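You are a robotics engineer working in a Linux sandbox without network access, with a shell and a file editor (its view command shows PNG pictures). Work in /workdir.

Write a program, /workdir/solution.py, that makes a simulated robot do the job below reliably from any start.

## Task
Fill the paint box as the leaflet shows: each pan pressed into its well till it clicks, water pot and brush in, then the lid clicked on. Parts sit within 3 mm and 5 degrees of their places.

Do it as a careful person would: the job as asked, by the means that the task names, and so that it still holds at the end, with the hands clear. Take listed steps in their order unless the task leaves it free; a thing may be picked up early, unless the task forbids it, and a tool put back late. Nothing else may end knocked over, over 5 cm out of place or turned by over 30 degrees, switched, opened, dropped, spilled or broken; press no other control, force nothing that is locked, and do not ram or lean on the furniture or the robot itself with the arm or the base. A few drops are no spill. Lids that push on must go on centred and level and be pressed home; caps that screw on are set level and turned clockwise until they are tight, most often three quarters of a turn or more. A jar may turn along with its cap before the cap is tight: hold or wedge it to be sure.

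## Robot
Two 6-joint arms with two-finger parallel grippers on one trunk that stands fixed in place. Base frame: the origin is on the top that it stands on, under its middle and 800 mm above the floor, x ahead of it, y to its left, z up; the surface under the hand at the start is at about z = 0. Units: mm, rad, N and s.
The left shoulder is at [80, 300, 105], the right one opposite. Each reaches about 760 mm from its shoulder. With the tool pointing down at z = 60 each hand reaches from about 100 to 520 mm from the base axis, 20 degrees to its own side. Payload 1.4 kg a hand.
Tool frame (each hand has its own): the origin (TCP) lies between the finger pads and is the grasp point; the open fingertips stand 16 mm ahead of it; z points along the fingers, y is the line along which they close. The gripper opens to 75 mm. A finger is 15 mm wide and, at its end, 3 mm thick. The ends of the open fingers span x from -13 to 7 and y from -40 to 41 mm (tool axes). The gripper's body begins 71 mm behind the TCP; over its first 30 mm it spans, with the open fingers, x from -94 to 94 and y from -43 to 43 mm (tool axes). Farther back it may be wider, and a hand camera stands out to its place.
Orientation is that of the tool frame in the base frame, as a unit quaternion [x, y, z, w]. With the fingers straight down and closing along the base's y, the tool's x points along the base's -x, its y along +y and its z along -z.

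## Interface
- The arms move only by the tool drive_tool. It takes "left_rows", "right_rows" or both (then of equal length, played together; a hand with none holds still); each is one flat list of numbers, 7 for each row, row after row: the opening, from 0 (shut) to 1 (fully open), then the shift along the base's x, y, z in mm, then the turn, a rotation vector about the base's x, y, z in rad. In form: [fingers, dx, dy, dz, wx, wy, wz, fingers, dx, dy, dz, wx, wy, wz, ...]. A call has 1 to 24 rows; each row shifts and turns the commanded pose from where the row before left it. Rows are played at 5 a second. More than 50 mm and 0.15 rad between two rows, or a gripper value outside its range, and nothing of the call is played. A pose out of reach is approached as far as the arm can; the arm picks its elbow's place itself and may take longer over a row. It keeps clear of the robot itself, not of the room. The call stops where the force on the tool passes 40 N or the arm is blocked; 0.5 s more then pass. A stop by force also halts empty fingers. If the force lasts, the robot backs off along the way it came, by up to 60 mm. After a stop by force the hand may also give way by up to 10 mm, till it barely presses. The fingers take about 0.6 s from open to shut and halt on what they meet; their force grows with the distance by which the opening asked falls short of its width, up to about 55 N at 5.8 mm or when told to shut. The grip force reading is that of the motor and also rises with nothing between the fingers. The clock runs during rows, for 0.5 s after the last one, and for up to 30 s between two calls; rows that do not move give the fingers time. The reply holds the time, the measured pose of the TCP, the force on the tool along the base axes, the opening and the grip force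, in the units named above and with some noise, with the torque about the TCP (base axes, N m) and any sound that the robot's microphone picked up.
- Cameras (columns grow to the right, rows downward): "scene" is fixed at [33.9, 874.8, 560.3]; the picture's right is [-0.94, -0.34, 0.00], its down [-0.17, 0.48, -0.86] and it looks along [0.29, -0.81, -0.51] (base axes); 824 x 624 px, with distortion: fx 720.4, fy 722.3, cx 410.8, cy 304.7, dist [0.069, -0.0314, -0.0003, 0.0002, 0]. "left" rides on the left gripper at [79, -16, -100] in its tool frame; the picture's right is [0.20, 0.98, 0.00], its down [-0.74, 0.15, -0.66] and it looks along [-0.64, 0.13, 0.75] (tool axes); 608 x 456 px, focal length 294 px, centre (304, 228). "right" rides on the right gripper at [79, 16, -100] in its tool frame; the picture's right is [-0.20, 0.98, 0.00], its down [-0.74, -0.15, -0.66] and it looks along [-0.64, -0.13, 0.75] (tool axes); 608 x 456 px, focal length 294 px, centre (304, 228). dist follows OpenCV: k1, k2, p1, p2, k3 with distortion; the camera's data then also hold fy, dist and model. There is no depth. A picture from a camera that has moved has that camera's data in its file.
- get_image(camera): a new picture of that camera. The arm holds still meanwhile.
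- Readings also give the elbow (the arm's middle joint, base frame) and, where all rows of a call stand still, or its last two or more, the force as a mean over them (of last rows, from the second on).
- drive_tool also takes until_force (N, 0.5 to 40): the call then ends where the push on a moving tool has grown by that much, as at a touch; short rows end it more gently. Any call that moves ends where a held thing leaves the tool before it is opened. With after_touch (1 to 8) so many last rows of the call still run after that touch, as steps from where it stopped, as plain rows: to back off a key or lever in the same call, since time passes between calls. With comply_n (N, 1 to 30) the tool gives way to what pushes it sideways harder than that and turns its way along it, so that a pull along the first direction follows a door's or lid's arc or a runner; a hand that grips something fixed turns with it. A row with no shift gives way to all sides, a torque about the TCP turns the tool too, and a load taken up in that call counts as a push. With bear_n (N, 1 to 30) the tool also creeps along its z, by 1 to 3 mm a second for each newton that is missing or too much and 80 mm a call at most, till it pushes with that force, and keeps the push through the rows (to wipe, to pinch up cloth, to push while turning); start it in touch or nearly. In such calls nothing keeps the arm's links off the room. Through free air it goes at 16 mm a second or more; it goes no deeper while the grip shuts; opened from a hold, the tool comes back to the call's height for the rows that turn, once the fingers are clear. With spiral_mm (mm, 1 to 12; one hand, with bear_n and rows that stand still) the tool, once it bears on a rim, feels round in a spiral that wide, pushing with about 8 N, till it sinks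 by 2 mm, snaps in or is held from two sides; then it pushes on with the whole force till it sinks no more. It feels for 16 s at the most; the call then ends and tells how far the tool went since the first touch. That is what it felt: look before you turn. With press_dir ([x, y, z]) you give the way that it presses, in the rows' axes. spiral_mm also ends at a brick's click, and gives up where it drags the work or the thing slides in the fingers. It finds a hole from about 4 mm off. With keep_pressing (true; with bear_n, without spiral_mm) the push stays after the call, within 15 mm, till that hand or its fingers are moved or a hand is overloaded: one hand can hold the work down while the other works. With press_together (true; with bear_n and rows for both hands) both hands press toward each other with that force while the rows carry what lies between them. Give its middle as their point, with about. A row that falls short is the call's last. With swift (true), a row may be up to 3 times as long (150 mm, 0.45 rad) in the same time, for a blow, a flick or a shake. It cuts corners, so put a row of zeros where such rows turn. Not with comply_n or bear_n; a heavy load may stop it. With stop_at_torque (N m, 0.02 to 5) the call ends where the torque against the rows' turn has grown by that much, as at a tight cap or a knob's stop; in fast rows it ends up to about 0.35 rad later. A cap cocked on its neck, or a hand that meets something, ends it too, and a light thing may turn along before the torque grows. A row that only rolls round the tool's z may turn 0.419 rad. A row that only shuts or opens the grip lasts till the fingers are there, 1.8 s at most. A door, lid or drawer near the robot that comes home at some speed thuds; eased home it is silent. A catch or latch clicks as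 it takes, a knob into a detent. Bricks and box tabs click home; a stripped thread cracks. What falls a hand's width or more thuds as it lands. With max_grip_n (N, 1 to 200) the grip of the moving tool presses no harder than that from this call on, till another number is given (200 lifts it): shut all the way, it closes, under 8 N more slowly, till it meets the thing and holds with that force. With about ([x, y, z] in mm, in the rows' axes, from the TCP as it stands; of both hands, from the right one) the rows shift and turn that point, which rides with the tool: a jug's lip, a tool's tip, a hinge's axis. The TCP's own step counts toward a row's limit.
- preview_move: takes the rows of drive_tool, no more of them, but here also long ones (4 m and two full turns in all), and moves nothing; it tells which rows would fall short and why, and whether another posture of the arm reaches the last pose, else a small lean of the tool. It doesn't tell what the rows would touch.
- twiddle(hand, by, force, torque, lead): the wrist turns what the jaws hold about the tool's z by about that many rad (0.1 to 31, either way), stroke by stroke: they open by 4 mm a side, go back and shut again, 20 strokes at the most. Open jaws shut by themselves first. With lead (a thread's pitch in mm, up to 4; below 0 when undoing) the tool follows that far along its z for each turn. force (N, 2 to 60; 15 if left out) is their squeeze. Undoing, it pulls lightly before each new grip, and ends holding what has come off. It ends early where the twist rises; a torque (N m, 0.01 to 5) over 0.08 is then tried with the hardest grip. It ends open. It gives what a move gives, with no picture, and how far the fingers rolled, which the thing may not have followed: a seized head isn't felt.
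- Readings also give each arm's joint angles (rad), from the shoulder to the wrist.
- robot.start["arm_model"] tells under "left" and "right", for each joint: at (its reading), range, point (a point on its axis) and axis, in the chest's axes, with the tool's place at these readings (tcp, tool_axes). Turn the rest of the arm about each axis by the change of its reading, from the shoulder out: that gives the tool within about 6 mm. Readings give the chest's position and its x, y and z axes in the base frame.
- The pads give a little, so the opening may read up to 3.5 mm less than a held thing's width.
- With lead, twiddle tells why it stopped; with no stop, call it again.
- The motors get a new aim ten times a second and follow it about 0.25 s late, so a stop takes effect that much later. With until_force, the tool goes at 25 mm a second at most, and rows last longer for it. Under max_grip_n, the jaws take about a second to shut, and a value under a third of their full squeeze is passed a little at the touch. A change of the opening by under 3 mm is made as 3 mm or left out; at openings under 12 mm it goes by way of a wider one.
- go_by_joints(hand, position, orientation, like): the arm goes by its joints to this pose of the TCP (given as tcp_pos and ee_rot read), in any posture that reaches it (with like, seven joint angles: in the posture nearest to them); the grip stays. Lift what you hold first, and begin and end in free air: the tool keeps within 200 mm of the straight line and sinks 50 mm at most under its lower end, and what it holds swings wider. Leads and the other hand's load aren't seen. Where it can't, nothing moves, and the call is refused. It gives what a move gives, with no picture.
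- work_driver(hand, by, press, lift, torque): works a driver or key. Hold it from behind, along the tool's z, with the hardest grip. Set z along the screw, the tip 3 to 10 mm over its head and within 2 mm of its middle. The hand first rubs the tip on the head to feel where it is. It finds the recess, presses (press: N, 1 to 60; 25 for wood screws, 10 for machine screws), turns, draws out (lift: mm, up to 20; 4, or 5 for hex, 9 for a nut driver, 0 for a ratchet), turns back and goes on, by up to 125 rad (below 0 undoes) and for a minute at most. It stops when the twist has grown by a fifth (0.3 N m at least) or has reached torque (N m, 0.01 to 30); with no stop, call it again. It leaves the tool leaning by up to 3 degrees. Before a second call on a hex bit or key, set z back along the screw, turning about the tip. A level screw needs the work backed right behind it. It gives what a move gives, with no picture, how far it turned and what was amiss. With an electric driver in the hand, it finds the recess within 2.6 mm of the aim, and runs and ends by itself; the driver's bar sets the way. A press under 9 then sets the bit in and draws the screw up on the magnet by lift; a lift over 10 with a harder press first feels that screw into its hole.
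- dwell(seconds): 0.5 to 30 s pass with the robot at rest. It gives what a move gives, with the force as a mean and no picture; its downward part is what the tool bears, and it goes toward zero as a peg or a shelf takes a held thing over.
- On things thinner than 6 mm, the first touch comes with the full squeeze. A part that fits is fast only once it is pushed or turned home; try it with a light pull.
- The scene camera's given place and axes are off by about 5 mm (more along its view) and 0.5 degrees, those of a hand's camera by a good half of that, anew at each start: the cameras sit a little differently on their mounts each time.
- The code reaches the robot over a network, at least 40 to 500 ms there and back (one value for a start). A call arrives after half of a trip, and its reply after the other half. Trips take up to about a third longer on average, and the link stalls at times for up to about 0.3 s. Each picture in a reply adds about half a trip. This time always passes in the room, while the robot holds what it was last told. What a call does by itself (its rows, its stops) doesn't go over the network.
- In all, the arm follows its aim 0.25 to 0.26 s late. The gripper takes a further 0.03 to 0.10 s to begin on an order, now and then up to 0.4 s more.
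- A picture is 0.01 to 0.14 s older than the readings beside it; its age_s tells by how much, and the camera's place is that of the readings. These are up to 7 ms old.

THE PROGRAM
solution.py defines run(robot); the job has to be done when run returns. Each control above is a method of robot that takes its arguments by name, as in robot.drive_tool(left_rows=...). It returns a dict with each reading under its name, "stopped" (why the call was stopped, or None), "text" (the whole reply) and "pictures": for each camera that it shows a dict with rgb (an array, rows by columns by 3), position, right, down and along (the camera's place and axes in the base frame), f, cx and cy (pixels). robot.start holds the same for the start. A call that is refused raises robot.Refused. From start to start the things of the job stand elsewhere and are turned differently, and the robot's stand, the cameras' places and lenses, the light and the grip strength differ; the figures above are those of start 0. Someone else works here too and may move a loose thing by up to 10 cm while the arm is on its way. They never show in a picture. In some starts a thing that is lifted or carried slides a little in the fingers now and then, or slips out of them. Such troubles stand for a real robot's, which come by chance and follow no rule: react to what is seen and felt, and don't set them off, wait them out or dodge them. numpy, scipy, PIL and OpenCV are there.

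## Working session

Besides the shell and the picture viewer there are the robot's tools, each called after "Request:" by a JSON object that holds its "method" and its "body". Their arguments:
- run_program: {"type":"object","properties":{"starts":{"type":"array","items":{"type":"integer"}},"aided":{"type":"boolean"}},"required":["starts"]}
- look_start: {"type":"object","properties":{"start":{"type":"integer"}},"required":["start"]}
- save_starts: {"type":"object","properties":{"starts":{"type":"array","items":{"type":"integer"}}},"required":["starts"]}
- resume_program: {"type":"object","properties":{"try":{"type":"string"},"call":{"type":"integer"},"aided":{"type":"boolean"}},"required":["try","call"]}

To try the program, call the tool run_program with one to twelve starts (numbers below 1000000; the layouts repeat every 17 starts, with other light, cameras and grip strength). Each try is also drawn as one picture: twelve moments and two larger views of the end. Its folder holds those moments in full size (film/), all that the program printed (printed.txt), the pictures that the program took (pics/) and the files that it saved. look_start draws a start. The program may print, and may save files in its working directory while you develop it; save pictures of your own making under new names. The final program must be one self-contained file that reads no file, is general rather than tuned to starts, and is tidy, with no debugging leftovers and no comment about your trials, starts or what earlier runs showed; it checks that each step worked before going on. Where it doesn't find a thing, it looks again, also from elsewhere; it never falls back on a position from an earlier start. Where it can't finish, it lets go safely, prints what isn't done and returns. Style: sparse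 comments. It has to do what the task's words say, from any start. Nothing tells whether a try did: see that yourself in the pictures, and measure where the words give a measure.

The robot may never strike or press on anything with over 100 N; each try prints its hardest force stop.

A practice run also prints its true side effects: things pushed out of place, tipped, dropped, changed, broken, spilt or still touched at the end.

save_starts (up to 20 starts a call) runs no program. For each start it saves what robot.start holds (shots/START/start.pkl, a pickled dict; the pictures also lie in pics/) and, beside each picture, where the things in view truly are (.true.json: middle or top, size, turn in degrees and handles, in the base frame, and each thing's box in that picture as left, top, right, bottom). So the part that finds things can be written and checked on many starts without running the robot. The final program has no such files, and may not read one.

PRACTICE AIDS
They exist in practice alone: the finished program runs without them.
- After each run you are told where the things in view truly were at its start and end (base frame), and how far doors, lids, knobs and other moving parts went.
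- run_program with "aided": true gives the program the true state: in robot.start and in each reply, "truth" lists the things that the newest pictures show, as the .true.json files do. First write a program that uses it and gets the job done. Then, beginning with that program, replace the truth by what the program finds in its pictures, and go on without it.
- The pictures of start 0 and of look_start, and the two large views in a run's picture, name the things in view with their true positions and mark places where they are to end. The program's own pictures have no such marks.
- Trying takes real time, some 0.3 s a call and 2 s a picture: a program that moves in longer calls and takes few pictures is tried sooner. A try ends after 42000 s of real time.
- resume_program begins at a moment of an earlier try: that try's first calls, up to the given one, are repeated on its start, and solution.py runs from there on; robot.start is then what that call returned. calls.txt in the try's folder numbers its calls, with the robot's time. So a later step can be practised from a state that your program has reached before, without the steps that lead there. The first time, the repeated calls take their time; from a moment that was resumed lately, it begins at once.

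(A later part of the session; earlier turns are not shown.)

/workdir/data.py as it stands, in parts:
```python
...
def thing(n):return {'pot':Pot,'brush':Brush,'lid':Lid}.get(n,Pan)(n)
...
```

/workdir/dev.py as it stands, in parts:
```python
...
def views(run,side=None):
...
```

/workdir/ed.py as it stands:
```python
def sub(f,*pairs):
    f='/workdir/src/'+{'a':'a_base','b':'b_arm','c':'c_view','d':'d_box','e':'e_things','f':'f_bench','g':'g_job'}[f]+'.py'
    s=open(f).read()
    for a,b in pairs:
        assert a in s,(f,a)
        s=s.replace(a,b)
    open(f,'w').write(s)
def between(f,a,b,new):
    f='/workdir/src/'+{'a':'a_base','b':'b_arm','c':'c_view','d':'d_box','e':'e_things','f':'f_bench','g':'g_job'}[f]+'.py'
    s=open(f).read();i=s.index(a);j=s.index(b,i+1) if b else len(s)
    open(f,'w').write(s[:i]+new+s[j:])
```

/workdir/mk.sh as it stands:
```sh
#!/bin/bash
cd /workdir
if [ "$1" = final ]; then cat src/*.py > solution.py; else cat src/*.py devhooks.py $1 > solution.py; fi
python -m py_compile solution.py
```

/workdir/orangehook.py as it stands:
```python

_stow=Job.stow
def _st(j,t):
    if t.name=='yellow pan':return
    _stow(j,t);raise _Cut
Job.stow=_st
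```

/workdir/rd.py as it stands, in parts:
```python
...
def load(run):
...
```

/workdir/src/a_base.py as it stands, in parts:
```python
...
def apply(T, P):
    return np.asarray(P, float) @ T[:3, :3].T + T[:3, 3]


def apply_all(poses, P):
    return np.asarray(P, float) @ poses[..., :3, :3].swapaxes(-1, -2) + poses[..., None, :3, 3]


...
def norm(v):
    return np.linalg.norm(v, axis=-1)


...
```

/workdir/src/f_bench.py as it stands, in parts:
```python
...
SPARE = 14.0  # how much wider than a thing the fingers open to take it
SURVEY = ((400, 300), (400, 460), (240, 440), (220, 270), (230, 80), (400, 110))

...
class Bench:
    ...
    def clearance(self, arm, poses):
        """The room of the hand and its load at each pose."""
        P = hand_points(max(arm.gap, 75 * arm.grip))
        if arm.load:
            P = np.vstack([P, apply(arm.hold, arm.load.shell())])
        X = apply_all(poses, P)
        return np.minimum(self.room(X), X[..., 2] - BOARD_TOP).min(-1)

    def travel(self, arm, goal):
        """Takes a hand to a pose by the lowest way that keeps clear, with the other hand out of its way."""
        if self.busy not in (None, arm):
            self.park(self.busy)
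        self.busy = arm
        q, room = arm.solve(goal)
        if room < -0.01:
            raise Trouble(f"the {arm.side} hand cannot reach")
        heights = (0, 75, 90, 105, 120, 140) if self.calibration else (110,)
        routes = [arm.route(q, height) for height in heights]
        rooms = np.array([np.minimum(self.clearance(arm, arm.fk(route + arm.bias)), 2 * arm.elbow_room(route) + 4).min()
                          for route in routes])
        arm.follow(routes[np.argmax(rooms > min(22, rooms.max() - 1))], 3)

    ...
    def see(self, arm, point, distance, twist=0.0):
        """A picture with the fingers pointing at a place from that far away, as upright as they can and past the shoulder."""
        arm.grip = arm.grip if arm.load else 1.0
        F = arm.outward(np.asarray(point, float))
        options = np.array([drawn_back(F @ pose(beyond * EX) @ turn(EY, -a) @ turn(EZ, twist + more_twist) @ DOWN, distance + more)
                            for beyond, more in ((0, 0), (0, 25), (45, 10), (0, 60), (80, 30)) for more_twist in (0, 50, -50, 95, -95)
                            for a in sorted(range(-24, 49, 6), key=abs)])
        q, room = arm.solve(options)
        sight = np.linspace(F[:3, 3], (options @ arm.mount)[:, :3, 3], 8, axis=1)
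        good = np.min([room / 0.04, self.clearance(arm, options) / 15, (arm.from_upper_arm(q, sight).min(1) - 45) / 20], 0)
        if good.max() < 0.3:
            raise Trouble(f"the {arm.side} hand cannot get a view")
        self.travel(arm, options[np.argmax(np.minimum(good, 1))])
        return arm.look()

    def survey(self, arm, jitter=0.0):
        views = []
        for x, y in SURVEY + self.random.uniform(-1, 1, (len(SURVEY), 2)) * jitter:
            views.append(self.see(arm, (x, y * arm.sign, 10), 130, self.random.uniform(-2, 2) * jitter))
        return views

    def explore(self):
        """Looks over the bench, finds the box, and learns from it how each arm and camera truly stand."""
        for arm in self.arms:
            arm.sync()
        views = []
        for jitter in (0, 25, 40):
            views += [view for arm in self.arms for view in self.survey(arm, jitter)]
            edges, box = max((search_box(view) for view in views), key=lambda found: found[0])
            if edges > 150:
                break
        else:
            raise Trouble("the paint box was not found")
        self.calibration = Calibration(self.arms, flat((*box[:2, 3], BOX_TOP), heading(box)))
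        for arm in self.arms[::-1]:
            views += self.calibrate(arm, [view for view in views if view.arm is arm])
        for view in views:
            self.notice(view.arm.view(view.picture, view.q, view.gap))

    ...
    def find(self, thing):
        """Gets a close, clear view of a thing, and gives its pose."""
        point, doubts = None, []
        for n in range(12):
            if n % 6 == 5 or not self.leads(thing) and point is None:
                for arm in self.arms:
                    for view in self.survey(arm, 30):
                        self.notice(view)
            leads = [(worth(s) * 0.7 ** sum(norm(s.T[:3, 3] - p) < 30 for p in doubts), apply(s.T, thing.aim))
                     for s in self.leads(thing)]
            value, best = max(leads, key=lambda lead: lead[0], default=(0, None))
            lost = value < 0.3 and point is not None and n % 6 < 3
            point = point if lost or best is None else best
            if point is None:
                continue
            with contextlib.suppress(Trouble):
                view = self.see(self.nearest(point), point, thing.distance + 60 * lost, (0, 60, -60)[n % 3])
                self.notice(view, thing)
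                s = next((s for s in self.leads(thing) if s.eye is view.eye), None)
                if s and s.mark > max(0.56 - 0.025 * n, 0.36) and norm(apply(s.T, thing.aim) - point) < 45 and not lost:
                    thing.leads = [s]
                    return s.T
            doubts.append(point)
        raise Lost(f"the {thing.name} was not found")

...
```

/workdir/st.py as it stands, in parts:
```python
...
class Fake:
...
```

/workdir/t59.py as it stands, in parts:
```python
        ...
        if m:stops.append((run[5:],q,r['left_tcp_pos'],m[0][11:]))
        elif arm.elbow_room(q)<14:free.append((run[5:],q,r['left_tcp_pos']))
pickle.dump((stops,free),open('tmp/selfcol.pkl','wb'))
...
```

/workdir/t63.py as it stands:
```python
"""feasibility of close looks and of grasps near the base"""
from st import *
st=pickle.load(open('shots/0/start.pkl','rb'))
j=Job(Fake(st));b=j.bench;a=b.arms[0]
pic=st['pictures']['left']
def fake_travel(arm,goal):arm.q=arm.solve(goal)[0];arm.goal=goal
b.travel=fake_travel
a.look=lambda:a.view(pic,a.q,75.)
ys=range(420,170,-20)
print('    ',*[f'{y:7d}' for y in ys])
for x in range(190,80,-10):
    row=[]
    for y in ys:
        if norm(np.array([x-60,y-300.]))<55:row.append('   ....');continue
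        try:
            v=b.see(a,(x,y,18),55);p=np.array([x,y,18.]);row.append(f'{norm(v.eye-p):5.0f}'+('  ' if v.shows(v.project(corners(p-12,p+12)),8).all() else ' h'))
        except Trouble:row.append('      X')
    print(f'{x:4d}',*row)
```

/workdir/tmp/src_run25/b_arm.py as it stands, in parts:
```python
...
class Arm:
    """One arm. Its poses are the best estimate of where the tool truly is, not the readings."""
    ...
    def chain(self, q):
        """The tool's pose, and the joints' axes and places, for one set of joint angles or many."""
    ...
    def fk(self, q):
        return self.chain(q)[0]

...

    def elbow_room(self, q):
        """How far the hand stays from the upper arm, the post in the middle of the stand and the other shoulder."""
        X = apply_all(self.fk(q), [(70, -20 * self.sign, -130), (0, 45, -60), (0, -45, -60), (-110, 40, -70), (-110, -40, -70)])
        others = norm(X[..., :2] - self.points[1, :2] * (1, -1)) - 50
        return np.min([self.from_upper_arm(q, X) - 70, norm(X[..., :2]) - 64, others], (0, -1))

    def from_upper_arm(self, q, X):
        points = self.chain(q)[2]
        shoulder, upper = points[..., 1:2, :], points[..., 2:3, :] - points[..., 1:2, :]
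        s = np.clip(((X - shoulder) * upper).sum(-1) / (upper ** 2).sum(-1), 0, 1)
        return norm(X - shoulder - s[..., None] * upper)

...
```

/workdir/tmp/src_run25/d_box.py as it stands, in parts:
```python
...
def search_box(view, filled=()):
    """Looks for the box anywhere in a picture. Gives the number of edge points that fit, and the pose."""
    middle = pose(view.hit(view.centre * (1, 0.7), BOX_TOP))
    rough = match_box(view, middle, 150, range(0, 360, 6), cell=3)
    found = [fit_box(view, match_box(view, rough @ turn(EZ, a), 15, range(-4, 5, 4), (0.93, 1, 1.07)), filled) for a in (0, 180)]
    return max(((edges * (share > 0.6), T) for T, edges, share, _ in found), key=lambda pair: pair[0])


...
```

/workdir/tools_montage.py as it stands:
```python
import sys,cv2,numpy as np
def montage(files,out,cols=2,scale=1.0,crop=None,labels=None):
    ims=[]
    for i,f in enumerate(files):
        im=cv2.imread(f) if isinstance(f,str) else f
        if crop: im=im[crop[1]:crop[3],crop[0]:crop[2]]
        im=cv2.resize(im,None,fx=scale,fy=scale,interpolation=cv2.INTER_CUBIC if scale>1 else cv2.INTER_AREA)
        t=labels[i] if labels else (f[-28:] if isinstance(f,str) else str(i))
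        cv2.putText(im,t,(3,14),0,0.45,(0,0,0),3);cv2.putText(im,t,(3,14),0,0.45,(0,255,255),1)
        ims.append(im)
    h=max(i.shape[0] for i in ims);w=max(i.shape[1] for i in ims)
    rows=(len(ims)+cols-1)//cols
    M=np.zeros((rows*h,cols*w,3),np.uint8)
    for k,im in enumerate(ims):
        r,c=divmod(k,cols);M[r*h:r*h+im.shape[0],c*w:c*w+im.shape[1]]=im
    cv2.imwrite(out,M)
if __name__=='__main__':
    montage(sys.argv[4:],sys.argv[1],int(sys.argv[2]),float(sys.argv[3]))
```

```bash
cd /workdir && sed -i 's/elbow_room(q)<14/elbow_room(q)<45/' t59.py && python t59.py >/dev/null && cat > t67.py <<'EOF'
from st import *
stops,free=pickle.load(open('tmp/selfcol.pkl','rb'))
arm=Arm(Fake(pickle.load(open('shots/0/start.pkl','rb'))),'left')
S=np.array([s[1] for s in stops if s[0] in('028_start162','028_start43')]);F=np.array([f[1] for f in free]);print(len(S),len(F))
G=np.array(list(itertools.product(range(-20,111,10),range(-80,81,10),range(-170,-20,10))),float)
ds=arm.from_upper_arm(S,apply_all(arm.fk(S),G));df=arm.from_upper_arm(F,apply_all(arm.fk(F),G))
for sel in (S[:,5]>0,S[:,5]<0):
    m=df.min(0)-ds[sel].max(0)
    for i in np.argsort(-m)[:8]:print(G[i],m[i].round(1),ds[sel][:,i],df[:,i].min())
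    print()
P=arm.chain(S)[2];print(P[:,1:3]);print(arm.fk(S)[:,:3,3])
for c in [(94,43,-71),(94,-43,-71),(94,43,-101),(94,-43,-101),(60,43,-85),(60,-43,-85),(35,43,-101),(35,-43,-101)]:
    print(c,arm.from_upper_arm(S,apply_all(arm.fk(S),[c]))[:,0],arm.from_upper_arm(F,apply_all(arm.fk(F),[c])).min())
EOF
python t67.py
```

```text
6 1060
[ 80.  70. -30.] -5.3 [ 8.2  3.6 13.1  6.9  7.6] 7.819003280709425
[ 90.  80. -40.] -6.2 [14.2 10.9  7.2  8.7  9.1] 8.017901410548607
[100.  80. -60.] -6.6 [ 9.6  7.3 12.4 12.1 12.8] 6.267350626055575
[ 90.  80. -30.] -6.6 [17.  14.8  8.6 12.8 13. ] 10.433684905241215
[ 70.  70. -30.] -6.6 [15.4 11.  15.8  7.7  7.8] 9.137293571902724
[100.  80. -50.] -6.9 [13.  11.8 12.2 14.6 15.1] 8.196636706986391
[ 90.  80. -50.] -7.6 [12.4  7.7  9.1  5.6  6.3] 4.8717559479120895
[ 60.  70. -40.] -9.9 [27.1 23.4 27.1 20.  19.9] 17.231110178393035

[-20. -20. -30.] 2.2 [92.7] 94.91741543540982
[-10. -20. -30.] 1.9 [86.2] 88.05852202075475
[-20. -30. -30.] 1.6 [86.9] 88.5627791432571
[-10. -30. -30.] 1.3 [79.9] 81.168672510513
[-20. -40. -30.] 1.0 [81.9] 82.93018718305473
[  0. -30. -30.] 0.9 [73.5] 74.38642984214583
[-10. -40. -30.] 0.6 [74.4] 74.98268796034236
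[-20. -20. -40.] 0.5 [97.] 97.54775719568273

[[[ 74.  314.5 104.9]
  [ 35.6 274.7 363.1]]

 [[ 73.8 314.6 104.9]
  [ 36.8 275.4 363.3]]

 [[ 71.4 316.6 104.9]
  [ -7.2 201.8 329.3]]

 [[ 73.5 314.9 104.9]
  [ 50.  289.  366.6]]

 [[ 73.5 314.9 104.9]
  [ 50.  289.  366.6]]

 [[ 75.2 287.  104.9]
  [ 40.8 316.7 365. ]]]
[[148.  366.5  68.3]
 [146.7 366.5  67.7]
 [137.4 362.4 140.9]
 [144.5 364.6  69.1]
 [144.7 364.5  69. ]
 [149.4 246.3  77.3]]
(94, 43, -71) [ 29.5  33.5  50.4  44.4  45.  148.9] 3.8927456579664916
(94, -43, -71) [112.7 116.7 133.3 126.7 127.4  73.9] 18.16567729458656
(94, 43, -101) [ 39.6  43.   60.4  53.5  54.2 160.2] 9.628191644740857
(94, -43, -101) [120.  124.4 141.4 135.2 135.8  83.7] 32.90970693823223
(60, 43, -85) [ 52.4  52.6  66.2  57.4  57.6 148.7] 30.746318025314945
(60, -43, -85) [120.6 123.5 139.6 131.8 132.3  72.1] 50.47518525146121
(35, 43, -101) [ 79.1  78.1  89.2  80.1  80.1 157. ] 40.26557811557588
(35, -43, -101) [135.  137.1 152.2 143.9 144.4  84.9] 78.9419405727928
```

```bash
cd /workdir && cp -r src tmp/src_run28 && python - <<'EOF'
from ed import *
sub('f',
("SURVEY = ((400, 300), (400, 460), (240, 440), (220, 270), (230, 80), (400, 110))",
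 "SURVEY = ((400, 300, 0), (400, 460, 0), (220, 440, 0), (150, 330, 60), (220, 280, 0), (150, 270, -60), (200, 90, 0),\n          (400, 110, 0))  # places to look at, and twists of the hand"),
("""        for x, y in SURVEY + self.random.uniform(-1, 1, (len(SURVEY), 2)) * jitter:
            views.append(self.see(arm, (x, y * arm.sign, 10), 130, self.random.uniform(-2, 2) * jitter))
""","""        for x, y, twist in SURVEY + self.random.uniform(-1, 1, np.shape(SURVEY)) * (1, 1, 2) * jitter:
            with contextlib.suppress(Trouble):
                views.append(self.see(arm, (x, y * arm.sign, 10), 130, twist * arm.sign))
"""),
("""        good = np.min([room / 0.04, self.clearance(arm, options) / 15, (arm.from_upper_arm(q, sight).min(1) - 45) / 20], 0)
""","""        good = np.min([room / 0.04, self.clearance(arm, options) / 15, arm.elbow_room(q, 75 * arm.grip) / 12,
                       (arm.from_upper_arm(q, sight).min(1) - 45) / 20], 0)
"""),
("""        rooms = np.array([np.minimum(self.clearance(arm, arm.fk(route + arm.bias)), 2 * arm.elbow_room(route) + 4).min()
                          for route in routes])
""","""        rooms = np.array([min(self.clearance(arm, arm.fk(route + arm.bias)).min(), 2 * arm.elbow_room(route, 75 * arm.grip).min() + 4)
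                          for route in routes])
"""),
("""                if s and s.mark > max(0.56 - 0.025 * n, 0.36) and norm(apply(s.T, thing.aim) - point) < 45 and not lost:
""","""                if s and s.mark > (0.8 if lost else max(0.56 - 0.025 * n, 0.36)) and norm(apply(s.T, thing.aim) - point) < 45:
"""),
("""            edges, box = max((search_box(view) for view in views), key=lambda found: found[0])
""","""            edges, box = max((search_box(view) for view in views), key=lambda found: found[0], default=(0, None))
"""))
sub('b',
("""    def elbow_room(self, q):""","""    def elbow_room(self, q, gap=40.0):"""),
("""        X = apply_all(self.fk(q), [(70, -20 * self.sign, -130), (0, 45, -60), (0, -45, -60), (-110, 40, -70), (-110, -40, -70)])
""","""        y = 25 + gap / 2
        X = apply_all(self.fk(q), [(70, -20 * self.sign, -130), (0, y, -60), (0, -y, -60), (-110, 40, -70), (-110, -40, -70)])
"""))
EOF
python t62.py "[tuple(map(tuple,SURVEY))]"; python t63.py
```

```text
400 300 tool [400. 300. 140.] 0 eye [321.1 284.1 239.2]
400 460 tool [387.7 454.2 139.3] 6 eye [314.1 402.  229.7]
220 440 tool [220. 440. 140.] 0 eye [171.1 376.1 239.2]
150 330 tool [178.8 339.6 149.2] 6 eye [168.8 255.9 245.2]
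220 280 tool [220. 280. 140.] 0 eye [139.7 274.  239.2]
150 270 tool [178.8 260.4 149.2] 6 eye [137.9 337.7 242.3]
200 90 tool [200.  90. 140.] 0 eye [143.  146.8 239.2]
400 110 tool [388.1 116.6 139.3] 6 eye [302.8 146.1 229.7]

[[ 60.1 300.1  64. ]
 [ 80.1 299.9 104.9]
 [192.3 298.7 343.9]
 [444.3 296.1 354.1]
 [482.9 295.7 279.6]
 [443.  295.8 244.8]]
         420     400     380     360     340     320     300     280     260     240     220     200     180
 190   174     174     174     174     174     174     174     174     174     174     174     174     174  
 180   174     174     174     174     174     174     174     174     174     174     174     174     174  
 170   174     174     174     174     174     174     174     174     174     174     174     174     174  
 160   174     174     174     174     174     174     174     174     174     174     174     174     174  
 150   174     174     174     174     174     174     174     174     174     174     174     174     174  
 140   174     174     174     174     174     196     196     196     174     174     174     174     174  
 130   174     174     174     174     196     196     187     196     196     174     174     174     174  
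 120   174     174     174     196     187     187 h   187 h   187 h   187     196     174     174     174  
 110   174     174     174     196     187 h    ....    ....    ....   187 h   196     174     174     174  
 100   174     174     174     187     192 h    ....    ....    ....   192 h   187     174     174     174  
  90   174     174     196     187      ....    ....    ....    ....    ....   187 h   196     174     174  
```

View /workdir/tmp/v.png

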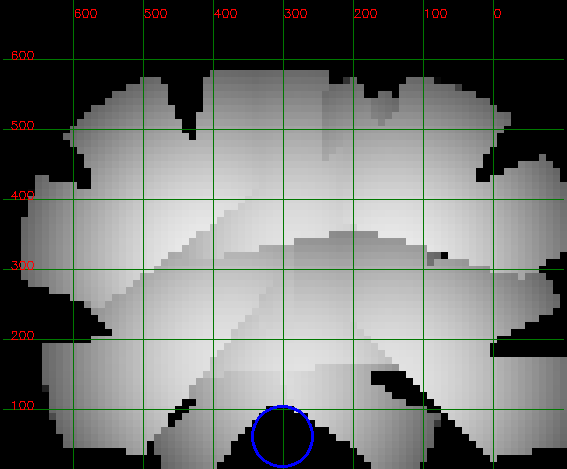

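```bash
cd /workdir && python t62.py "[SURVEY[:5]+((150,270,-60),(190,130,-15),(390,100,0)), SURVEY[:5]+((150,260,-75),(200,90,0),(400,110,0)), SURVEY[:5]+((150,270,-60),(190,120,-35),(380,100,0))]" | grep -v "^400\|^2[234]0"
```

```text
150 330 tool [178.8 339.6 149.2] 6 eye [168.8 255.9 245.2]
150 270 tool [178.8 260.4 149.2] 6 eye [137.9 337.7 242.3]
190 130 tool [190. 130. 140.] 0 eye [145.2 196.9 239.2]
390 100 tool [378.4 107.  139.3] 6 eye [294.2 139.5 229.7]

150 330 tool [178.8 339.6 149.2] 6 eye [168.8 255.9 245.2]
150 260 tool [177.7 247.6 149.2] 6 eye [165.1 332.2 244.2]
200 90 tool [200.  90. 140.] 0 eye [143.  146.8 239.2]

150 330 tool [178.8 339.6 149.2] 6 eye [168.8 255.9 245.2]
150 270 tool [178.8 260.4 149.2] 6 eye [137.9 337.7 242.3]
190 120 tool [190. 120. 140.] 0 eye [173.  198.7 239.2]
380 100 tool [368.5 107.2 139.3] 6 eye [284.7 140.8 229.7]

[[ 60.1 300.1  64. ]
 [ 80.1 299.9 104.9]
 [192.3 298.7 343.9]
 [444.3 296.1 354.1]
 [482.9 295.7 279.6]
 [443.  295.8 244.8]]
```

View /workdir/tmp/v.png

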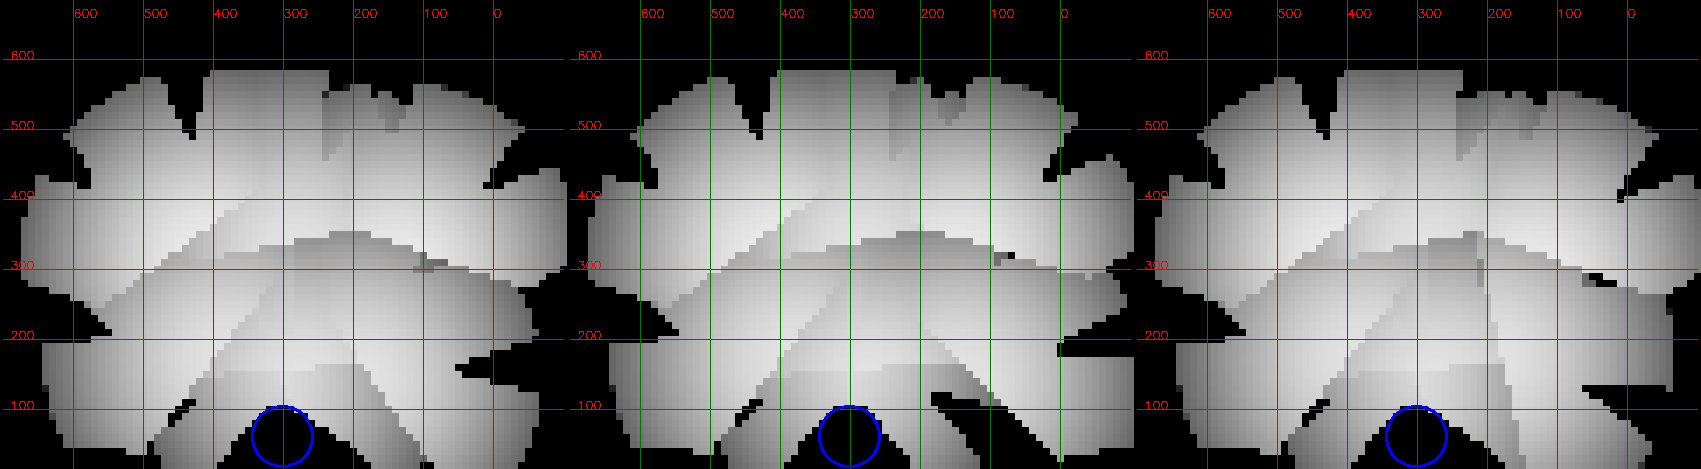

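```bash
cd /workdir && python - <<'EOF'
from ed import *
between('f',"SURVEY = ","\n\n\ndef map_value","""SURVEY = ((400, 300, 0), (400, 460, 0), (230, 440, 0), (150, 330, 60), (220, 280, 0), (150, 270, -60), (170, 160, 0),
          (230, 70, 0), (400, 110, 0))  # places to look at, and twists of the hand""")
EOF
python t62.py "[SURVEY]" | tail -16 | head -10; ./mk.sh orangehook.py
```

```text
400 300 tool [400. 300. 140.] 0 eye [321.1 284.1 239.2]
400 460 tool [387.7 454.2 139.3] 6 eye [314.1 402.  229.7]
230 440 tool [230. 440. 140.] 0 eye [179.2 377.6 239.2]
150 330 tool [178.8 339.6 149.2] 6 eye [168.8 255.9 245.2]
220 280 tool [220. 280. 140.] 0 eye [139.7 274.  239.2]
150 270 tool [178.8 260.4 149.2] 6 eye [137.9 337.7 242.3]
170 160 tool [170. 160. 140.] 0 eye [108.8 212.2 239.2]
230 70 tool [230.  70. 140.] 0 eye [170.3 124.  239.2]
400 110 tool [388.1 116.6 139.3] 6 eye [302.8 146.1 229.7]
```

View /workdir/tmp/v.png

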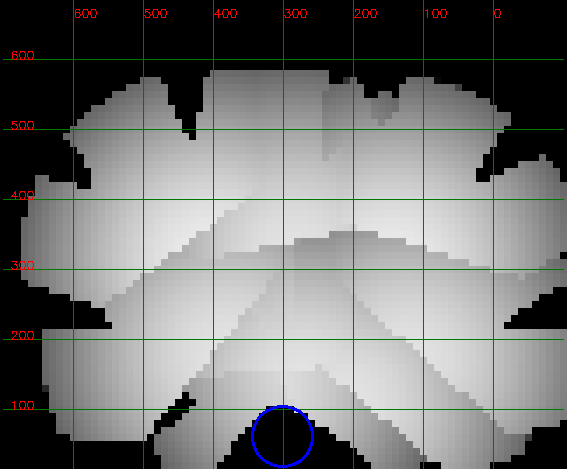

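Request:
{"method": "run_program", "body": {"starts": [43,60,162,77], "aided": true}}

```text
start 43: the program ran to its end; ended at 258 s after 109 calls; force stops 0; side effects: none; picture: runs/029_start43/film.png
truly, at the start (base frame, mm): little water pot middle [220.0, 103.0, 23.0], turned -90.0 degrees; short mop brush middle [360.0, -50.0, 23.0], turned 56.0 degrees; yellow paint pan middle [310.0, 149.0, 17.0], turned -103.0 degrees; orange paint pan middle [134.0, 253.0, 11.0], turned -14.0 degrees; red paint pan middle [309.0, 307.0, 8.0], turned 142.0 degrees; pink paint pan middle [273.0, 202.0, 17.0], turned 47.0 degrees; purple paint pan middle [146.0, 88.0, 14.0], turned 76.0 degrees; blue paint pan middle [426.0, 145.0, 12.0], turned -6.0 degrees; green paint pan middle [424.0, 201.0, 14.0], turned 94.0 degrees; brown paint pan middle [376.0, 329.0, 8.0], turned 9.0 degrees; paint box lid middle [281.0, -242.0, 37.0], turned 174.0 degrees; paint dish middle [500.0, -250.0, 11.0], turned 90.0 degrees; paint dish middle [510.0, -345.0, 11.0], turned 90.0 degrees; paint dish middle [500.0, -440.0, 11.0], turned 90.0 degrees; paint box leaflet middle [569.0, 150.0, 133.0], turned -94.0 degrees; dish of linseed oil middle [490.0, -130.0, 11.0], turned 90.0 degrees
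truly, at the end (base frame, mm): little water pot middle [220.0, 103.0, 23.0], turned -90.0 degrees; short mop brush middle [360.0, -50.0, 23.0], turned 56.0 degrees; yellow paint pan middle [310.0, 149.0, 17.0], turned -103.0 degrees; orange paint pan middle [268.0, -8.0, 30.0], turned -90.0 degrees; red paint pan middle [309.0, 307.0, 8.0], turned 142.0 degrees; pink paint pan middle [273.0, 202.0, 17.0], turned 47.0 degrees; purple paint pan middle [146.0, 88.0, 14.0], turned 76.0 degrees; blue paint pan middle [426.0, 145.0, 12.0], turned -6.0 degrees; green paint pan middle [424.0, 201.0, 14.0], turned 94.0 degrees; brown paint pan middle [376.0, 329.0, 8.0], turned 9.0 degrees; paint box lid middle [281.0, -242.0, 37.0], turned 174.0 degrees; porcelain paint box middle [235.0, -50.0, 19.0], turned -90.0 degrees; paint box board middle [285.0, -50.0, 11.0], turned -90.0 degrees; blunt pencil middle [314.0, -590.0, 3.0], turned 95.0 degrees; blunt pencil middle [342.0, -600.0, 3.0], turned 91.0 degrees; dish of linseed oil middle [490.0, -130.0, 11.0], turned 90.0 degrees
truly, parts that move: hair dryer switch turns from -12 (shut) to 12 (open) degrees: -12 at the start, -12 to -12 on the way, -12 at the end; sharpener button slides from 0 (shut) to 4 (open) mm: -0 at the start, -0 to -0 on the way, -0 at the end; shavings tray slides from 0 (shut) to 55 (open) mm: 0 at the start, 0 to 0 on the way, 0 at the end; staple gun lever turns from 0 (shut) to 22 (open) degrees: -0 at the start, -0 to -0 on the way, -0 at the end
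cut off

start 60: the program ran to its end; ended at 274 s after 117 calls; force stops 0; side effects: none; picture: runs/029_start60/film.png
truly, at the start (base frame, mm): little water pot middle [220.0, 103.0, 23.0], turned -90.0 degrees; short mop brush middle [360.0, -50.0, 23.0], turned 56.0 degrees; yellow paint pan middle [310.0, 149.0, 17.0], turned -103.0 degrees; orange paint pan middle [134.0, 253.0, 11.0], turned -14.0 degrees; red paint pan middle [309.0, 307.0, 8.0], turned 142.0 degrees; pink paint pan middle [273.0, 202.0, 17.0], turned 47.0 degrees; purple paint pan middle [146.0, 88.0, 14.0], turned 76.0 degrees; blue paint pan middle [426.0, 145.0, 12.0], turned -6.0 degrees; green paint pan middle [424.0, 201.0, 14.0], turned 94.0 degrees; brown paint pan middle [376.0, 329.0, 8.0], turned 9.0 degrees; paint box lid middle [281.0, -242.0, 37.0], turned 174.0 degrees; paint dish middle [500.0, -250.0, 11.0], turned 90.0 degrees; paint dish middle [510.0, -345.0, 11.0], turned 90.0 degrees; paint dish middle [500.0, -440.0, 11.0], turned 90.0 degrees; paint box leaflet middle [569.0, 150.0, 133.0], turned -94.0 degrees; dish of linseed oil middle [490.0, -130.0, 11.0], turned 90.0 degrees
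truly, at the end (base frame, mm): little water pot middle [220.0, 103.0, 23.0], turned -90.0 degrees; short mop brush middle [360.0, -50.0, 23.0], turned 56.0 degrees; yellow paint pan middle [310.0, 149.0, 17.0], turned -103.0 degrees; orange paint pan middle [268.0, -8.0, 30.0], turned 90.0 degrees; red paint pan middle [309.0, 307.0, 8.0], turned 142.0 degrees; pink paint pan middle [273.0, 202.0, 17.0], turned 47.0 degrees; purple paint pan middle [146.0, 88.0, 14.0], turned 76.0 degrees; green paint pan middle [424.0, 201.0, 14.0], turned 94.0 degrees; brown paint pan middle [376.0, 329.0, 8.0], turned 9.0 degrees; paint box lid middle [281.0, -242.0, 37.0], turned 174.0 degrees; porcelain paint box middle [235.0, -50.0, 19.0], turned -90.0 degrees; paint box board middle [285.0, -50.0, 11.0], turned -90.0 degrees; blunt pencil middle [314.0, -590.0, 3.0], turned 95.0 degrees; blunt pencil middle [342.0, -600.0, 3.0], turned 91.0 degrees; dish of linseed oil middle [490.0, -130.0, 11.0], turned 90.0 degrees; blunt pencil middle [370.0, -610.0, 3.0], turned 87.0 degrees
truly, parts that move: hair dryer switch turns from -12 (shut) to 12 (open) degrees: -12 at the start, -12 to -12 on the way, -12 at the end; sharpener button slides from 0 (shut) to 4 (open) mm: -0 at the start, -0 to -0 on the way, -0 at the end; shavings tray slides from 0 (shut) to 55 (open) mm: 0 at the start, 0 to 0 on the way, 0 at the end; staple gun lever turns from 0 (shut) to 22 (open) degrees: -0 at the start, -0 to -0 on the way, -0 at the end
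orange pan: it cannot be made out in the fingers
cut off

start 162: the program ran to its end; ended at 322 s after 122 calls; force stops 0; side effects: none; picture: runs/029_start162/film.png
truly, at the start (base frame, mm): little water pot middle [220.0, 103.0, 23.0], turned -90.0 degrees; short mop brush middle [360.0, -50.0, 23.0], turned 56.0 degrees; yellow paint pan middle [310.0, 149.0, 17.0], turned -103.0 degrees; orange paint pan middle [134.0, 253.0, 11.0], turned -14.0 degrees; red paint pan middle [309.0, 307.0, 8.0], turned 142.0 degrees; pink paint pan middle [273.0, 202.0, 17.0], turned 47.0 degrees; blue paint pan middle [426.0, 145.0, 12.0], turned -6.0 degrees; green paint pan middle [424.0, 201.0, 14.0], turned 94.0 degrees; brown paint pan middle [376.0, 329.0, 8.0], turned 9.0 degrees; paint box lid middle [281.0, -242.0, 37.0], turned 174.0 degrees; paint dish middle [500.0, -250.0, 11.0], turned 90.0 degrees; paint dish middle [510.0, -345.0, 11.0], turned 90.0 degrees; paint dish middle [500.0, -440.0, 11.0], turned 90.0 degrees; paint box leaflet middle [569.0, 150.0, 133.0], turned -94.0 degrees; dish of linseed oil middle [490.0, -130.0, 11.0], turned 90.0 degrees; varnish tub middle [615.0, -290.0, 30.0], turned -90.0 degrees
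truly, at the end (base frame, mm): little water pot middle [220.0, 103.0, 23.0], turned -90.0 degrees; short mop brush middle [360.0, -50.0, 23.0], turned 56.0 degrees; yellow paint pan middle [310.0, 149.0, 17.0], turned -103.0 degrees; orange paint pan middle [268.0, -8.0, 30.0], turned 90.0 degrees; red paint pan middle [309.0, 307.0, 8.0], turned 142.0 degrees; pink paint pan middle [273.0, 202.0, 17.0], turned 47.0 degrees; blue paint pan middle [426.0, 145.0, 12.0], turned -6.0 degrees; green paint pan middle [424.0, 201.0, 14.0], turned 94.0 degrees; brown paint pan middle [376.0, 329.0, 8.0], turned 9.0 degrees; paint box lid middle [281.0, -242.0, 37.0], turned 174.0 degrees; porcelain paint box middle [235.0, -50.0, 19.0], turned -90.0 degrees; paint box board middle [285.0, -50.0, 11.0], turned -90.0 degrees; blunt pencil middle [314.0, -590.0, 3.0], turned 95.0 degrees; blunt pencil middle [342.0, -600.0, 3.0], turned 91.0 degrees; dish of linseed oil middle [490.0, -130.0, 11.0], turned 90.0 degrees; blunt pencil middle [370.0, -610.0, 3.0], turned 87.0 degrees
truly, parts that move: hair dryer switch turns from -12 (shut) to 12 (open) degrees: -12 at the start, -12 to -12 on the way, -12 at the end; sharpener button slides from 0 (shut) to 4 (open) mm: -0 at the start, -0 to -0 on the way, -0 at the end; staple gun lever turns from 0 (shut) to 22 (open) degrees: -0 at the start, -0 to -0 on the way, -0 at the end
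cut off

start 77: the program ran to its end; ended at 268 s after 117 calls; force stops 0; side effects: none; picture: runs/029_start77/film.png
truly, at the start (base frame, mm): little water pot middle [220.0, 103.0, 23.0], turned -90.0 degrees; short mop brush middle [360.0, -50.0, 23.0], turned 56.0 degrees; yellow paint pan middle [310.0, 149.0, 17.0], turned -103.0 degrees; orange paint pan middle [134.0, 253.0, 11.0], turned -14.0 degrees; red paint pan middle [309.0, 307.0, 8.0], turned 142.0 degrees; pink paint pan middle [273.0, 202.0, 17.0], turned 47.0 degrees; purple paint pan middle [146.0, 88.0, 14.0], turned 76.0 degrees; blue paint pan middle [426.0, 145.0, 12.0], turned -6.0 degrees; green paint pan middle [424.0, 201.0, 14.0], turned 94.0 degrees; brown paint pan middle [376.0, 329.0, 8.0], turned 9.0 degrees; paint box lid middle [281.0, -242.0, 37.0], turned 174.0 degrees; paint dish middle [500.0, -250.0, 11.0], turned 90.0 degrees; paint dish middle [510.0, -345.0, 11.0], turned 90.0 degrees; paint dish middle [500.0, -440.0, 11.0], turned 90.0 degrees; paint box leaflet middle [569.0, 150.0, 133.0], turned -94.0 degrees; dish of linseed oil middle [490.0, -130.0, 11.0], turned 90.0 degrees
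truly, at the end (base frame, mm): little water pot middle [220.0, 103.0, 23.0], turned -90.0 degrees; short mop brush middle [360.0, -50.0, 23.0], turned 56.0 degrees; yellow paint pan middle [310.0, 149.0, 17.0], turned -103.0 degrees; orange paint pan middle [268.0, -8.0, 30.0], turned 90.0 degrees; red paint pan middle [309.0, 307.0, 8.0], turned 142.0 degrees; pink paint pan middle [273.0, 202.0, 17.0], turned 47.0 degrees; purple paint pan middle [146.0, 88.0, 14.0], turned 76.0 degrees; blue paint pan middle [426.0, 145.0, 12.0], turned -6.0 degrees; green paint pan middle [424.0, 201.0, 14.0], turned 94.0 degrees; brown paint pan middle [376.0, 329.0, 8.0], turned 9.0 degrees; paint box lid middle [281.0, -242.0, 37.0], turned 174.0 degrees; porcelain paint box middle [235.0, -50.0, 19.0], turned -90.0 degrees; paint box board middle [285.0, -50.0, 11.0], turned -90.0 degrees; blunt pencil middle [314.0, -590.0, 3.0], turned 95.0 degrees; blunt pencil middle [342.0, -600.0, 3.0], turned 91.0 degrees; dish of linseed oil middle [490.0, -130.0, 11.0], turned 90.0 degrees
truly, parts that move: hair dryer switch turns from -12 (shut) to 12 (open) degrees: -12 at the start, -12 to -12 on the way, -12 at the end; sharpener button slides from 0 (shut) to 4 (open) mm: -0 at the start, -0 to -0 on the way, -0 at the end; shavings tray slides from 0 (shut) to 55 (open) mm: 0 at the start, 0 to 0 on the way, 0 at the end; staple gun lever turns from 0 (shut) to 22 (open) degrees: -0 at the start, -0 to -0 on the way, -0 at the end
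orange pan: no way to take it was found
cut off
```

```bash
cd /workdir && for s in 60 77 162; do echo == $s; sed -n '14,200p' runs/029_start$s/trace.txt | grep -v "   box\|pan \[.*\] true\|^\[[0-9]* [0-9]*s\]   \(water\|brush\|lid\)" | cut -c1-190; done
```

```text
== 60
[57 141s]   notice [('[129.  257.9  17.8] h-116 l88', 0.86, 45)]
[57 141s] FOUND orange pan [129.  257.9  17.8] h-116 l88 0.86 true [134.0, 253.0, 11.0] h-14.0 l90
[57 141s] plan left g 85 w 32 pitch 120 picklean 33 put [179.5 194.4  19.8] h-135 l90 7.7s
[59 153s]   notice [('[127.8 260.2  13.1] h-162 l90', 0.97, 51)]
[65 164s]  picked gap 34.7 hold-nominal [2.3 0.  0.9 0.  0.  0. ]
[65 164s]  > put_down
[67 167s]   !! view_load it cannot be made out in the fingers
[67 167s]   !! put_down it cannot be made out in the fingers
[67 167s]  > recover
[69 171s]  > set_aside
[72 181s]   at [ 85.7 101.3  -4.2 -89.9   9.2 -15.2] true [361.0, 90.0, 22.0] h162.0 l88
[75 186s]  let go true [360.0, 91.0, 20.0] h-92.0 l90
[77 191s]   notice [('[364.2 105.2  18.7] h178 l90', 0.97, 52)]
[77 191s] FOUND orange pan [364.2 105.2  18.7] h178 l90 0.97 true [360.0, 91.0, 20.0] h-92.0 l90
[77 191s] plan left g 80 w 32 pitch 60 picklean 30 put [353.8  91.3  21.2] h45 l30 0.3s
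[79 197s]   notice [('[363.9 105.8  16.8] h-130 l97', 0.9, 73)]
[83 205s]  picked gap 32.0 hold-nominal [-0.3  0.   0.1  0.   0.   0. ]
[83 205s]  > put_down
[85 209s]   hold [-1.5 -0.   0.3  0.1  0.3  0.1] 0.86 [350.2  90.1  38.3] h45 l30 true [347.0, 79.0, 36.0] h-137.0 l29
[86 212s]   at [ 76.2  89.2  -6.8 -28.9  11.1 -47.1] true [348.0, 78.0, 21.0] h-138.0 l29
[89 217s]  let go true [344.0, 75.0, 17.0] h-138.0 l0
[92 224s]   notice [('[348.1  88.6  15.4] h45 l0', 0.76, 64), ('[348.1  88.7  15.4] h45 l0', 0.75, 63)]
[92 224s] FOUND orange pan [348.1  88.6  15.4] h45 l0 0.76 true [344.0, 75.0, 17.0] h-138.0 l0
[92 224s] plan left g 15 w 32 pitch 0 picklean 0 seat 0.0s
[94 230s]   notice [('[349.3  86.5  15.7] h45 l0', 0.9, 78)]
[98 238s]  picked gap 32.0 hold-nominal [0.6 0.  0.9 0.  0.  0. ]
[98 238s]  > insert
[101 246s]   hold [ 1.1  0.6  1.7 -0.1 -0.2  0.3] 0.91 [273.    1.4  60.8] h-86 l14 true [267.0, -6.0, 62.0] h91.0 l14
[103 248s]   hold [-0.  -0.  -0.1 -0.  -0.   0.2] 0.85 [272.2  -1.2  45.1] h-87 l14 true [266.0, -9.0, 46.0] h91.0 l14
[108 261s]   entered True [1] [-1.4 -0.3  1.4  0.3 -0.2 -0.1] true [268.0, -8.0, 31.0] h90.0 l0
[111 266s]    * ['heard: snap'] None [[-0.8, 1.4, 19.8], [0.4, 0.1, -0.3]]
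[112 267s]   press True 8 true [268.0, -8.0, 30.0] h90.0 l0
[112 267s]   at [-1.1 -0.6 -0.1  0.4 -0.  -0.1] true [268.0, -8.0, 30.0] h90.0 l0
[115 272s]  let go true [268.0, -8.0, 30.0] h90.0 l0
[117 274s]   misfit [0.2 0.1 0.7 0.3 1.4 0.3] true [268.0, -8.0, 30.0] h90.0 l0
[117 274s] FINISH orange pan True clicked True cpu 48
[117 274s] CUT OFF
[117 274s] end cpu 48 pics 35
== 77
[57 139s]   notice [('[128.  260.9  15.2] h-96 l82', 0.81, 46)]
[57 139s] FOUND orange pan [128.  260.9  15.2] h-96 l82 0.81 true [134.0, 253.0, 11.0] h-14.0 l90
[57 139s]   !! plan no way to take it was found
[57 139s]  > recover
[61 152s]   notice [('[128.2 260.8  13.4] h98 l89', 0.96, 46)]
[61 152s] FOUND orange pan [128.2 260.8  13.4] h98 l89 0.96 true [134.0, 253.0, 11.0] h-14.0 l90
[61 152s] plan left g 85 w 32 pitch 120 picklean 31 put [348.2 231.2  19.8] h90 l90 6.2s
[63 162s]   notice [('[127.1 260.1  16.8] h106 l88', 0.84, 52)]
[67 170s]  picked gap 32.5 hold-nominal [0.2 0.  0.1 0.  0.  0. ]
[67 170s]  > put_down
[70 176s]   hold [ 1.5  0.4  1.5 -0.5 -1.2  3.3] 0.66 [347.3 231.3  37.8] h-142 l91 true [351.0, 217.0, 38.0] h64.0 l92
[71 180s]   at [ 72.1 230.3  -9.3 -89.8  -2.2  -2.5] true [352.0, 218.0, 20.0] h168.0 l90
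[74 184s]  let go true [351.0, 218.0, 20.0] h-62.0 l90
[76 189s]   notice [('[349.6 233.5  18.1] h169 l89', 0.87, 55)]
[76 189s] FOUND orange pan [349.6 233.5  18.1] h169 l89 0.87 true [351.0, 218.0, 20.0] h-62.0 l90
[76 189s] plan left g 10 w 32 pitch 60 picklean 29 put [353.8  91.3  21.2] h0 l30 0.4s
[79 198s]   notice [('[344.7 233.4   8.9] h-9 l91', 0.79, 50)]
[85 208s]  picked gap 31.9 hold-nominal [-0.6  0.  -0.4  0.   0.   0. ]
[85 208s]  > put_down
[87 213s]   hold [ 2.3  0.5  2.3 -0.  -0.7  0.2] 0.52 [350.5  90.5  36.2] h-0 l30 true [346.0, 78.0, 37.0] h176.0 l31
[88 216s]   at [75.8 89.8 -8.5 22.8 23.8 84.3] true [346.0, 78.0, 23.0] h176.0 l31
[91 220s]  let go true [342.0, 80.0, 17.0] h-179.0 l0
[93 224s]   notice [('[345.9  94.2  14.8] h4 l0', 0.88, 75)]
[93 224s] FOUND orange pan [345.9  94.2  14.8] h4 l0 0.88 true [342.0, 80.0, 17.0] h-179.0 l0
[93 224s] plan left g 15 w 32 pitch 0 picklean 0 seat 0.0s
[95 228s]   notice [('[346.4  93.5  15.9] h4 l0', 0.86, 73)]
[100 237s]  picked gap 32.2 hold-nominal [-0.6  0.   0.3  0.   0.   0. ]
[100 237s]  > insert
[103 244s]   hold [ 0.5  0.6  1.1 -0.1 -0.2  0.4] 0.92 [277.8   0.8  60.7] h-88 l14 true [271.0, -8.0, 60.0] h89.0 l13
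[105 245s]   hold [-0.2 -0.1  0.3  0.  -0.   0. ] 0.92 [278.1  -0.1  46. ] h-87 l14 true [271.0, -9.0, 47.0] h90.0 l14
[108 255s]   entered True [0] [-0.9  0.4  0.7  0.  -0.1 -0. ] true [267.0, -8.0, 31.0] h90.0 l1
[111 259s]    * ['heard: snap'] None [[-2.4, 3.2, 17.9], [0.4, -1.2, 0.2]]
[112 261s]   press True 3 true [268.0, -8.0, 30.0] h90.0 l0
[112 261s]   at [-0.7  0.3 -0.3  0.   0.2 -0. ] true [268.0, -8.0, 30.0] h90.0 l0
[115 265s]  let go true [268.0, -8.0, 30.0] h90.0 l0
[117 268s]   misfit [ 0.5  0.2  1.1 -0.3  0.7  0.4] true [268.0, -8.0, 30.0] h90.0 l0
[117 268s] FINISH orange pan True clicked True cpu 57
[117 268s] CUT OFF
[117 268s] end cpu 57 pics 36
== 162
[56 160s]   notice [('[129.7 260.5  12.9] h84 l90', 0.96, 52)]
[56 160s] FOUND orange pan [129.7 260.5  12.9] h84 l90 0.96 true [134.0, 253.0, 11.0] h-14.0 l90
[56 160s] plan left g 85 w 32 pitch 120 picklean 30 put [371.4 166.8  19.8] h90 l90 7.6s
[58 175s]   notice [('[128.6 260.7  14.5] h58 l91', 0.95, 53)]
[64 187s]  picked gap 32.2 hold-nominal [-0.8  0.  -0.8  0.   0.   0. ]
[64 187s]  > put_down
[66 192s]   hold [ 0.8 -0.   2.2  0.   0.  -0.2] 0.55 [371.2 165.4  35.4] h-140 l90 true [372.0, 151.0, 36.0] h41.0 l91
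[67 196s]   at [ 95.7 162.6  -9.2 -90.3  -2.2  -2.4] true [373.0, 149.0, 22.0] h44.0 l91
[70 202s]  let go true [373.0, 150.0, 20.0] h-57.0 l90
[72 207s]   notice [('[374.6 166.5  17.8] h-140 l91', 0.81, 53)]
[72 207s] FOUND orange pan [374.6 166.5  17.8] h-140 l91 0.81 true [373.0, 150.0, 20.0] h-57.0 l90
[72 207s] plan left g 80 w 32 pitch 60 picklean 31 put [363.9 101.5  21.2] h45 l30 0.3s
[74 214s]   notice [('[374.3 165.4  16.6] h-92 l99', 0.87, 71)]
[74 214s] plan left g 10 w 32 pitch 60 picklean 38 put [181.2 174.9  21.2] h0 l30 0.3s
[77 224s]   notice [('[371.9 165.9  16.3] h-170 l90', 0.9, 61)]
[84 239s]  picked gap 31.8 hold-nominal [ 0.3  0.  -0.6  0.   0.   0. ]
[84 239s]  > put_down
[87 246s]   hold [ 1.9  0.6  1.1  0.1 -0.2  0.6] 0.67 [178.9 174.   36.7] h-0 l31 true [179.0, 169.0, 35.0] h177.0 l29
[88 250s]   at [-93.6 170.8  -6.4  22.3  23.8  84.5] true [182.0, 167.0, 22.0] h177.0 l29
[91 255s]  let go true [177.0, 167.0, 17.0] h177.0 l0
[93 260s]   notice [('[177.1 175.   17.8] h-0 l0', 0.94, 83)]
[93 260s] FOUND orange pan [177.1 175.   17.8] h-0 l0 0.94 true [177.0, 167.0, 17.0] h177.0 l0
[93 260s] plan left g 15 w 32 pitch 0 picklean 0 seat 0.0s
[95 265s]   notice [('[176.6 174.   17.2] h0 l0', 0.91, 77)]
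[102 280s]  picked gap 32.0 hold-nominal [-1.1  0.   1.4  0.   0.   0. ]
[102 280s]  > insert
[105 288s]   hold [ 0.9  0.6  0.6 -0.  -0.2  0.1] 0.86 [274.4   1.5  63.3] h-86 l14 true [268.0, -7.0, 64.0] h91.0 l13
[108 292s]   hold [-0.4 -0.3  0.5 -0.  -0.1  0.2] 0.83 [273.2  -1.4  44.1] h-87 l14 true [267.0, -9.0, 44.0] h91.0 l13
[113 306s]   entered True [1] [-1.6 -0.8  0.5  0.7  0.4 -0.3] true [269.0, -8.0, 31.0] h90.0 l1
[116 312s]    * ['heard: snap'] None [[-4.2, 5.5, 16.7], [0.6, -0.8, 0.3]]
[117 313s]   press True 0 true [268.0, -8.0, 30.0] h90.0 l0
[117 313s]   at [-1.7 -0.7 -0.6  0.8  0.3 -0.3] true [268.0, -8.0, 30.0] h90.0 l0
[120 318s]  let go true [268.0, -8.0, 30.0] h90.0 l0
[122 321s]   misfit [0.1 0.  0.5 0.  1.2 0.2] true [268.0, -8.0, 30.0] h90.0 l0
[122 321s] FINISH orange pan True clicked True cpu 53
[122 321s] CUT OFF
[122 321s] end cpu 53 pics 36
```

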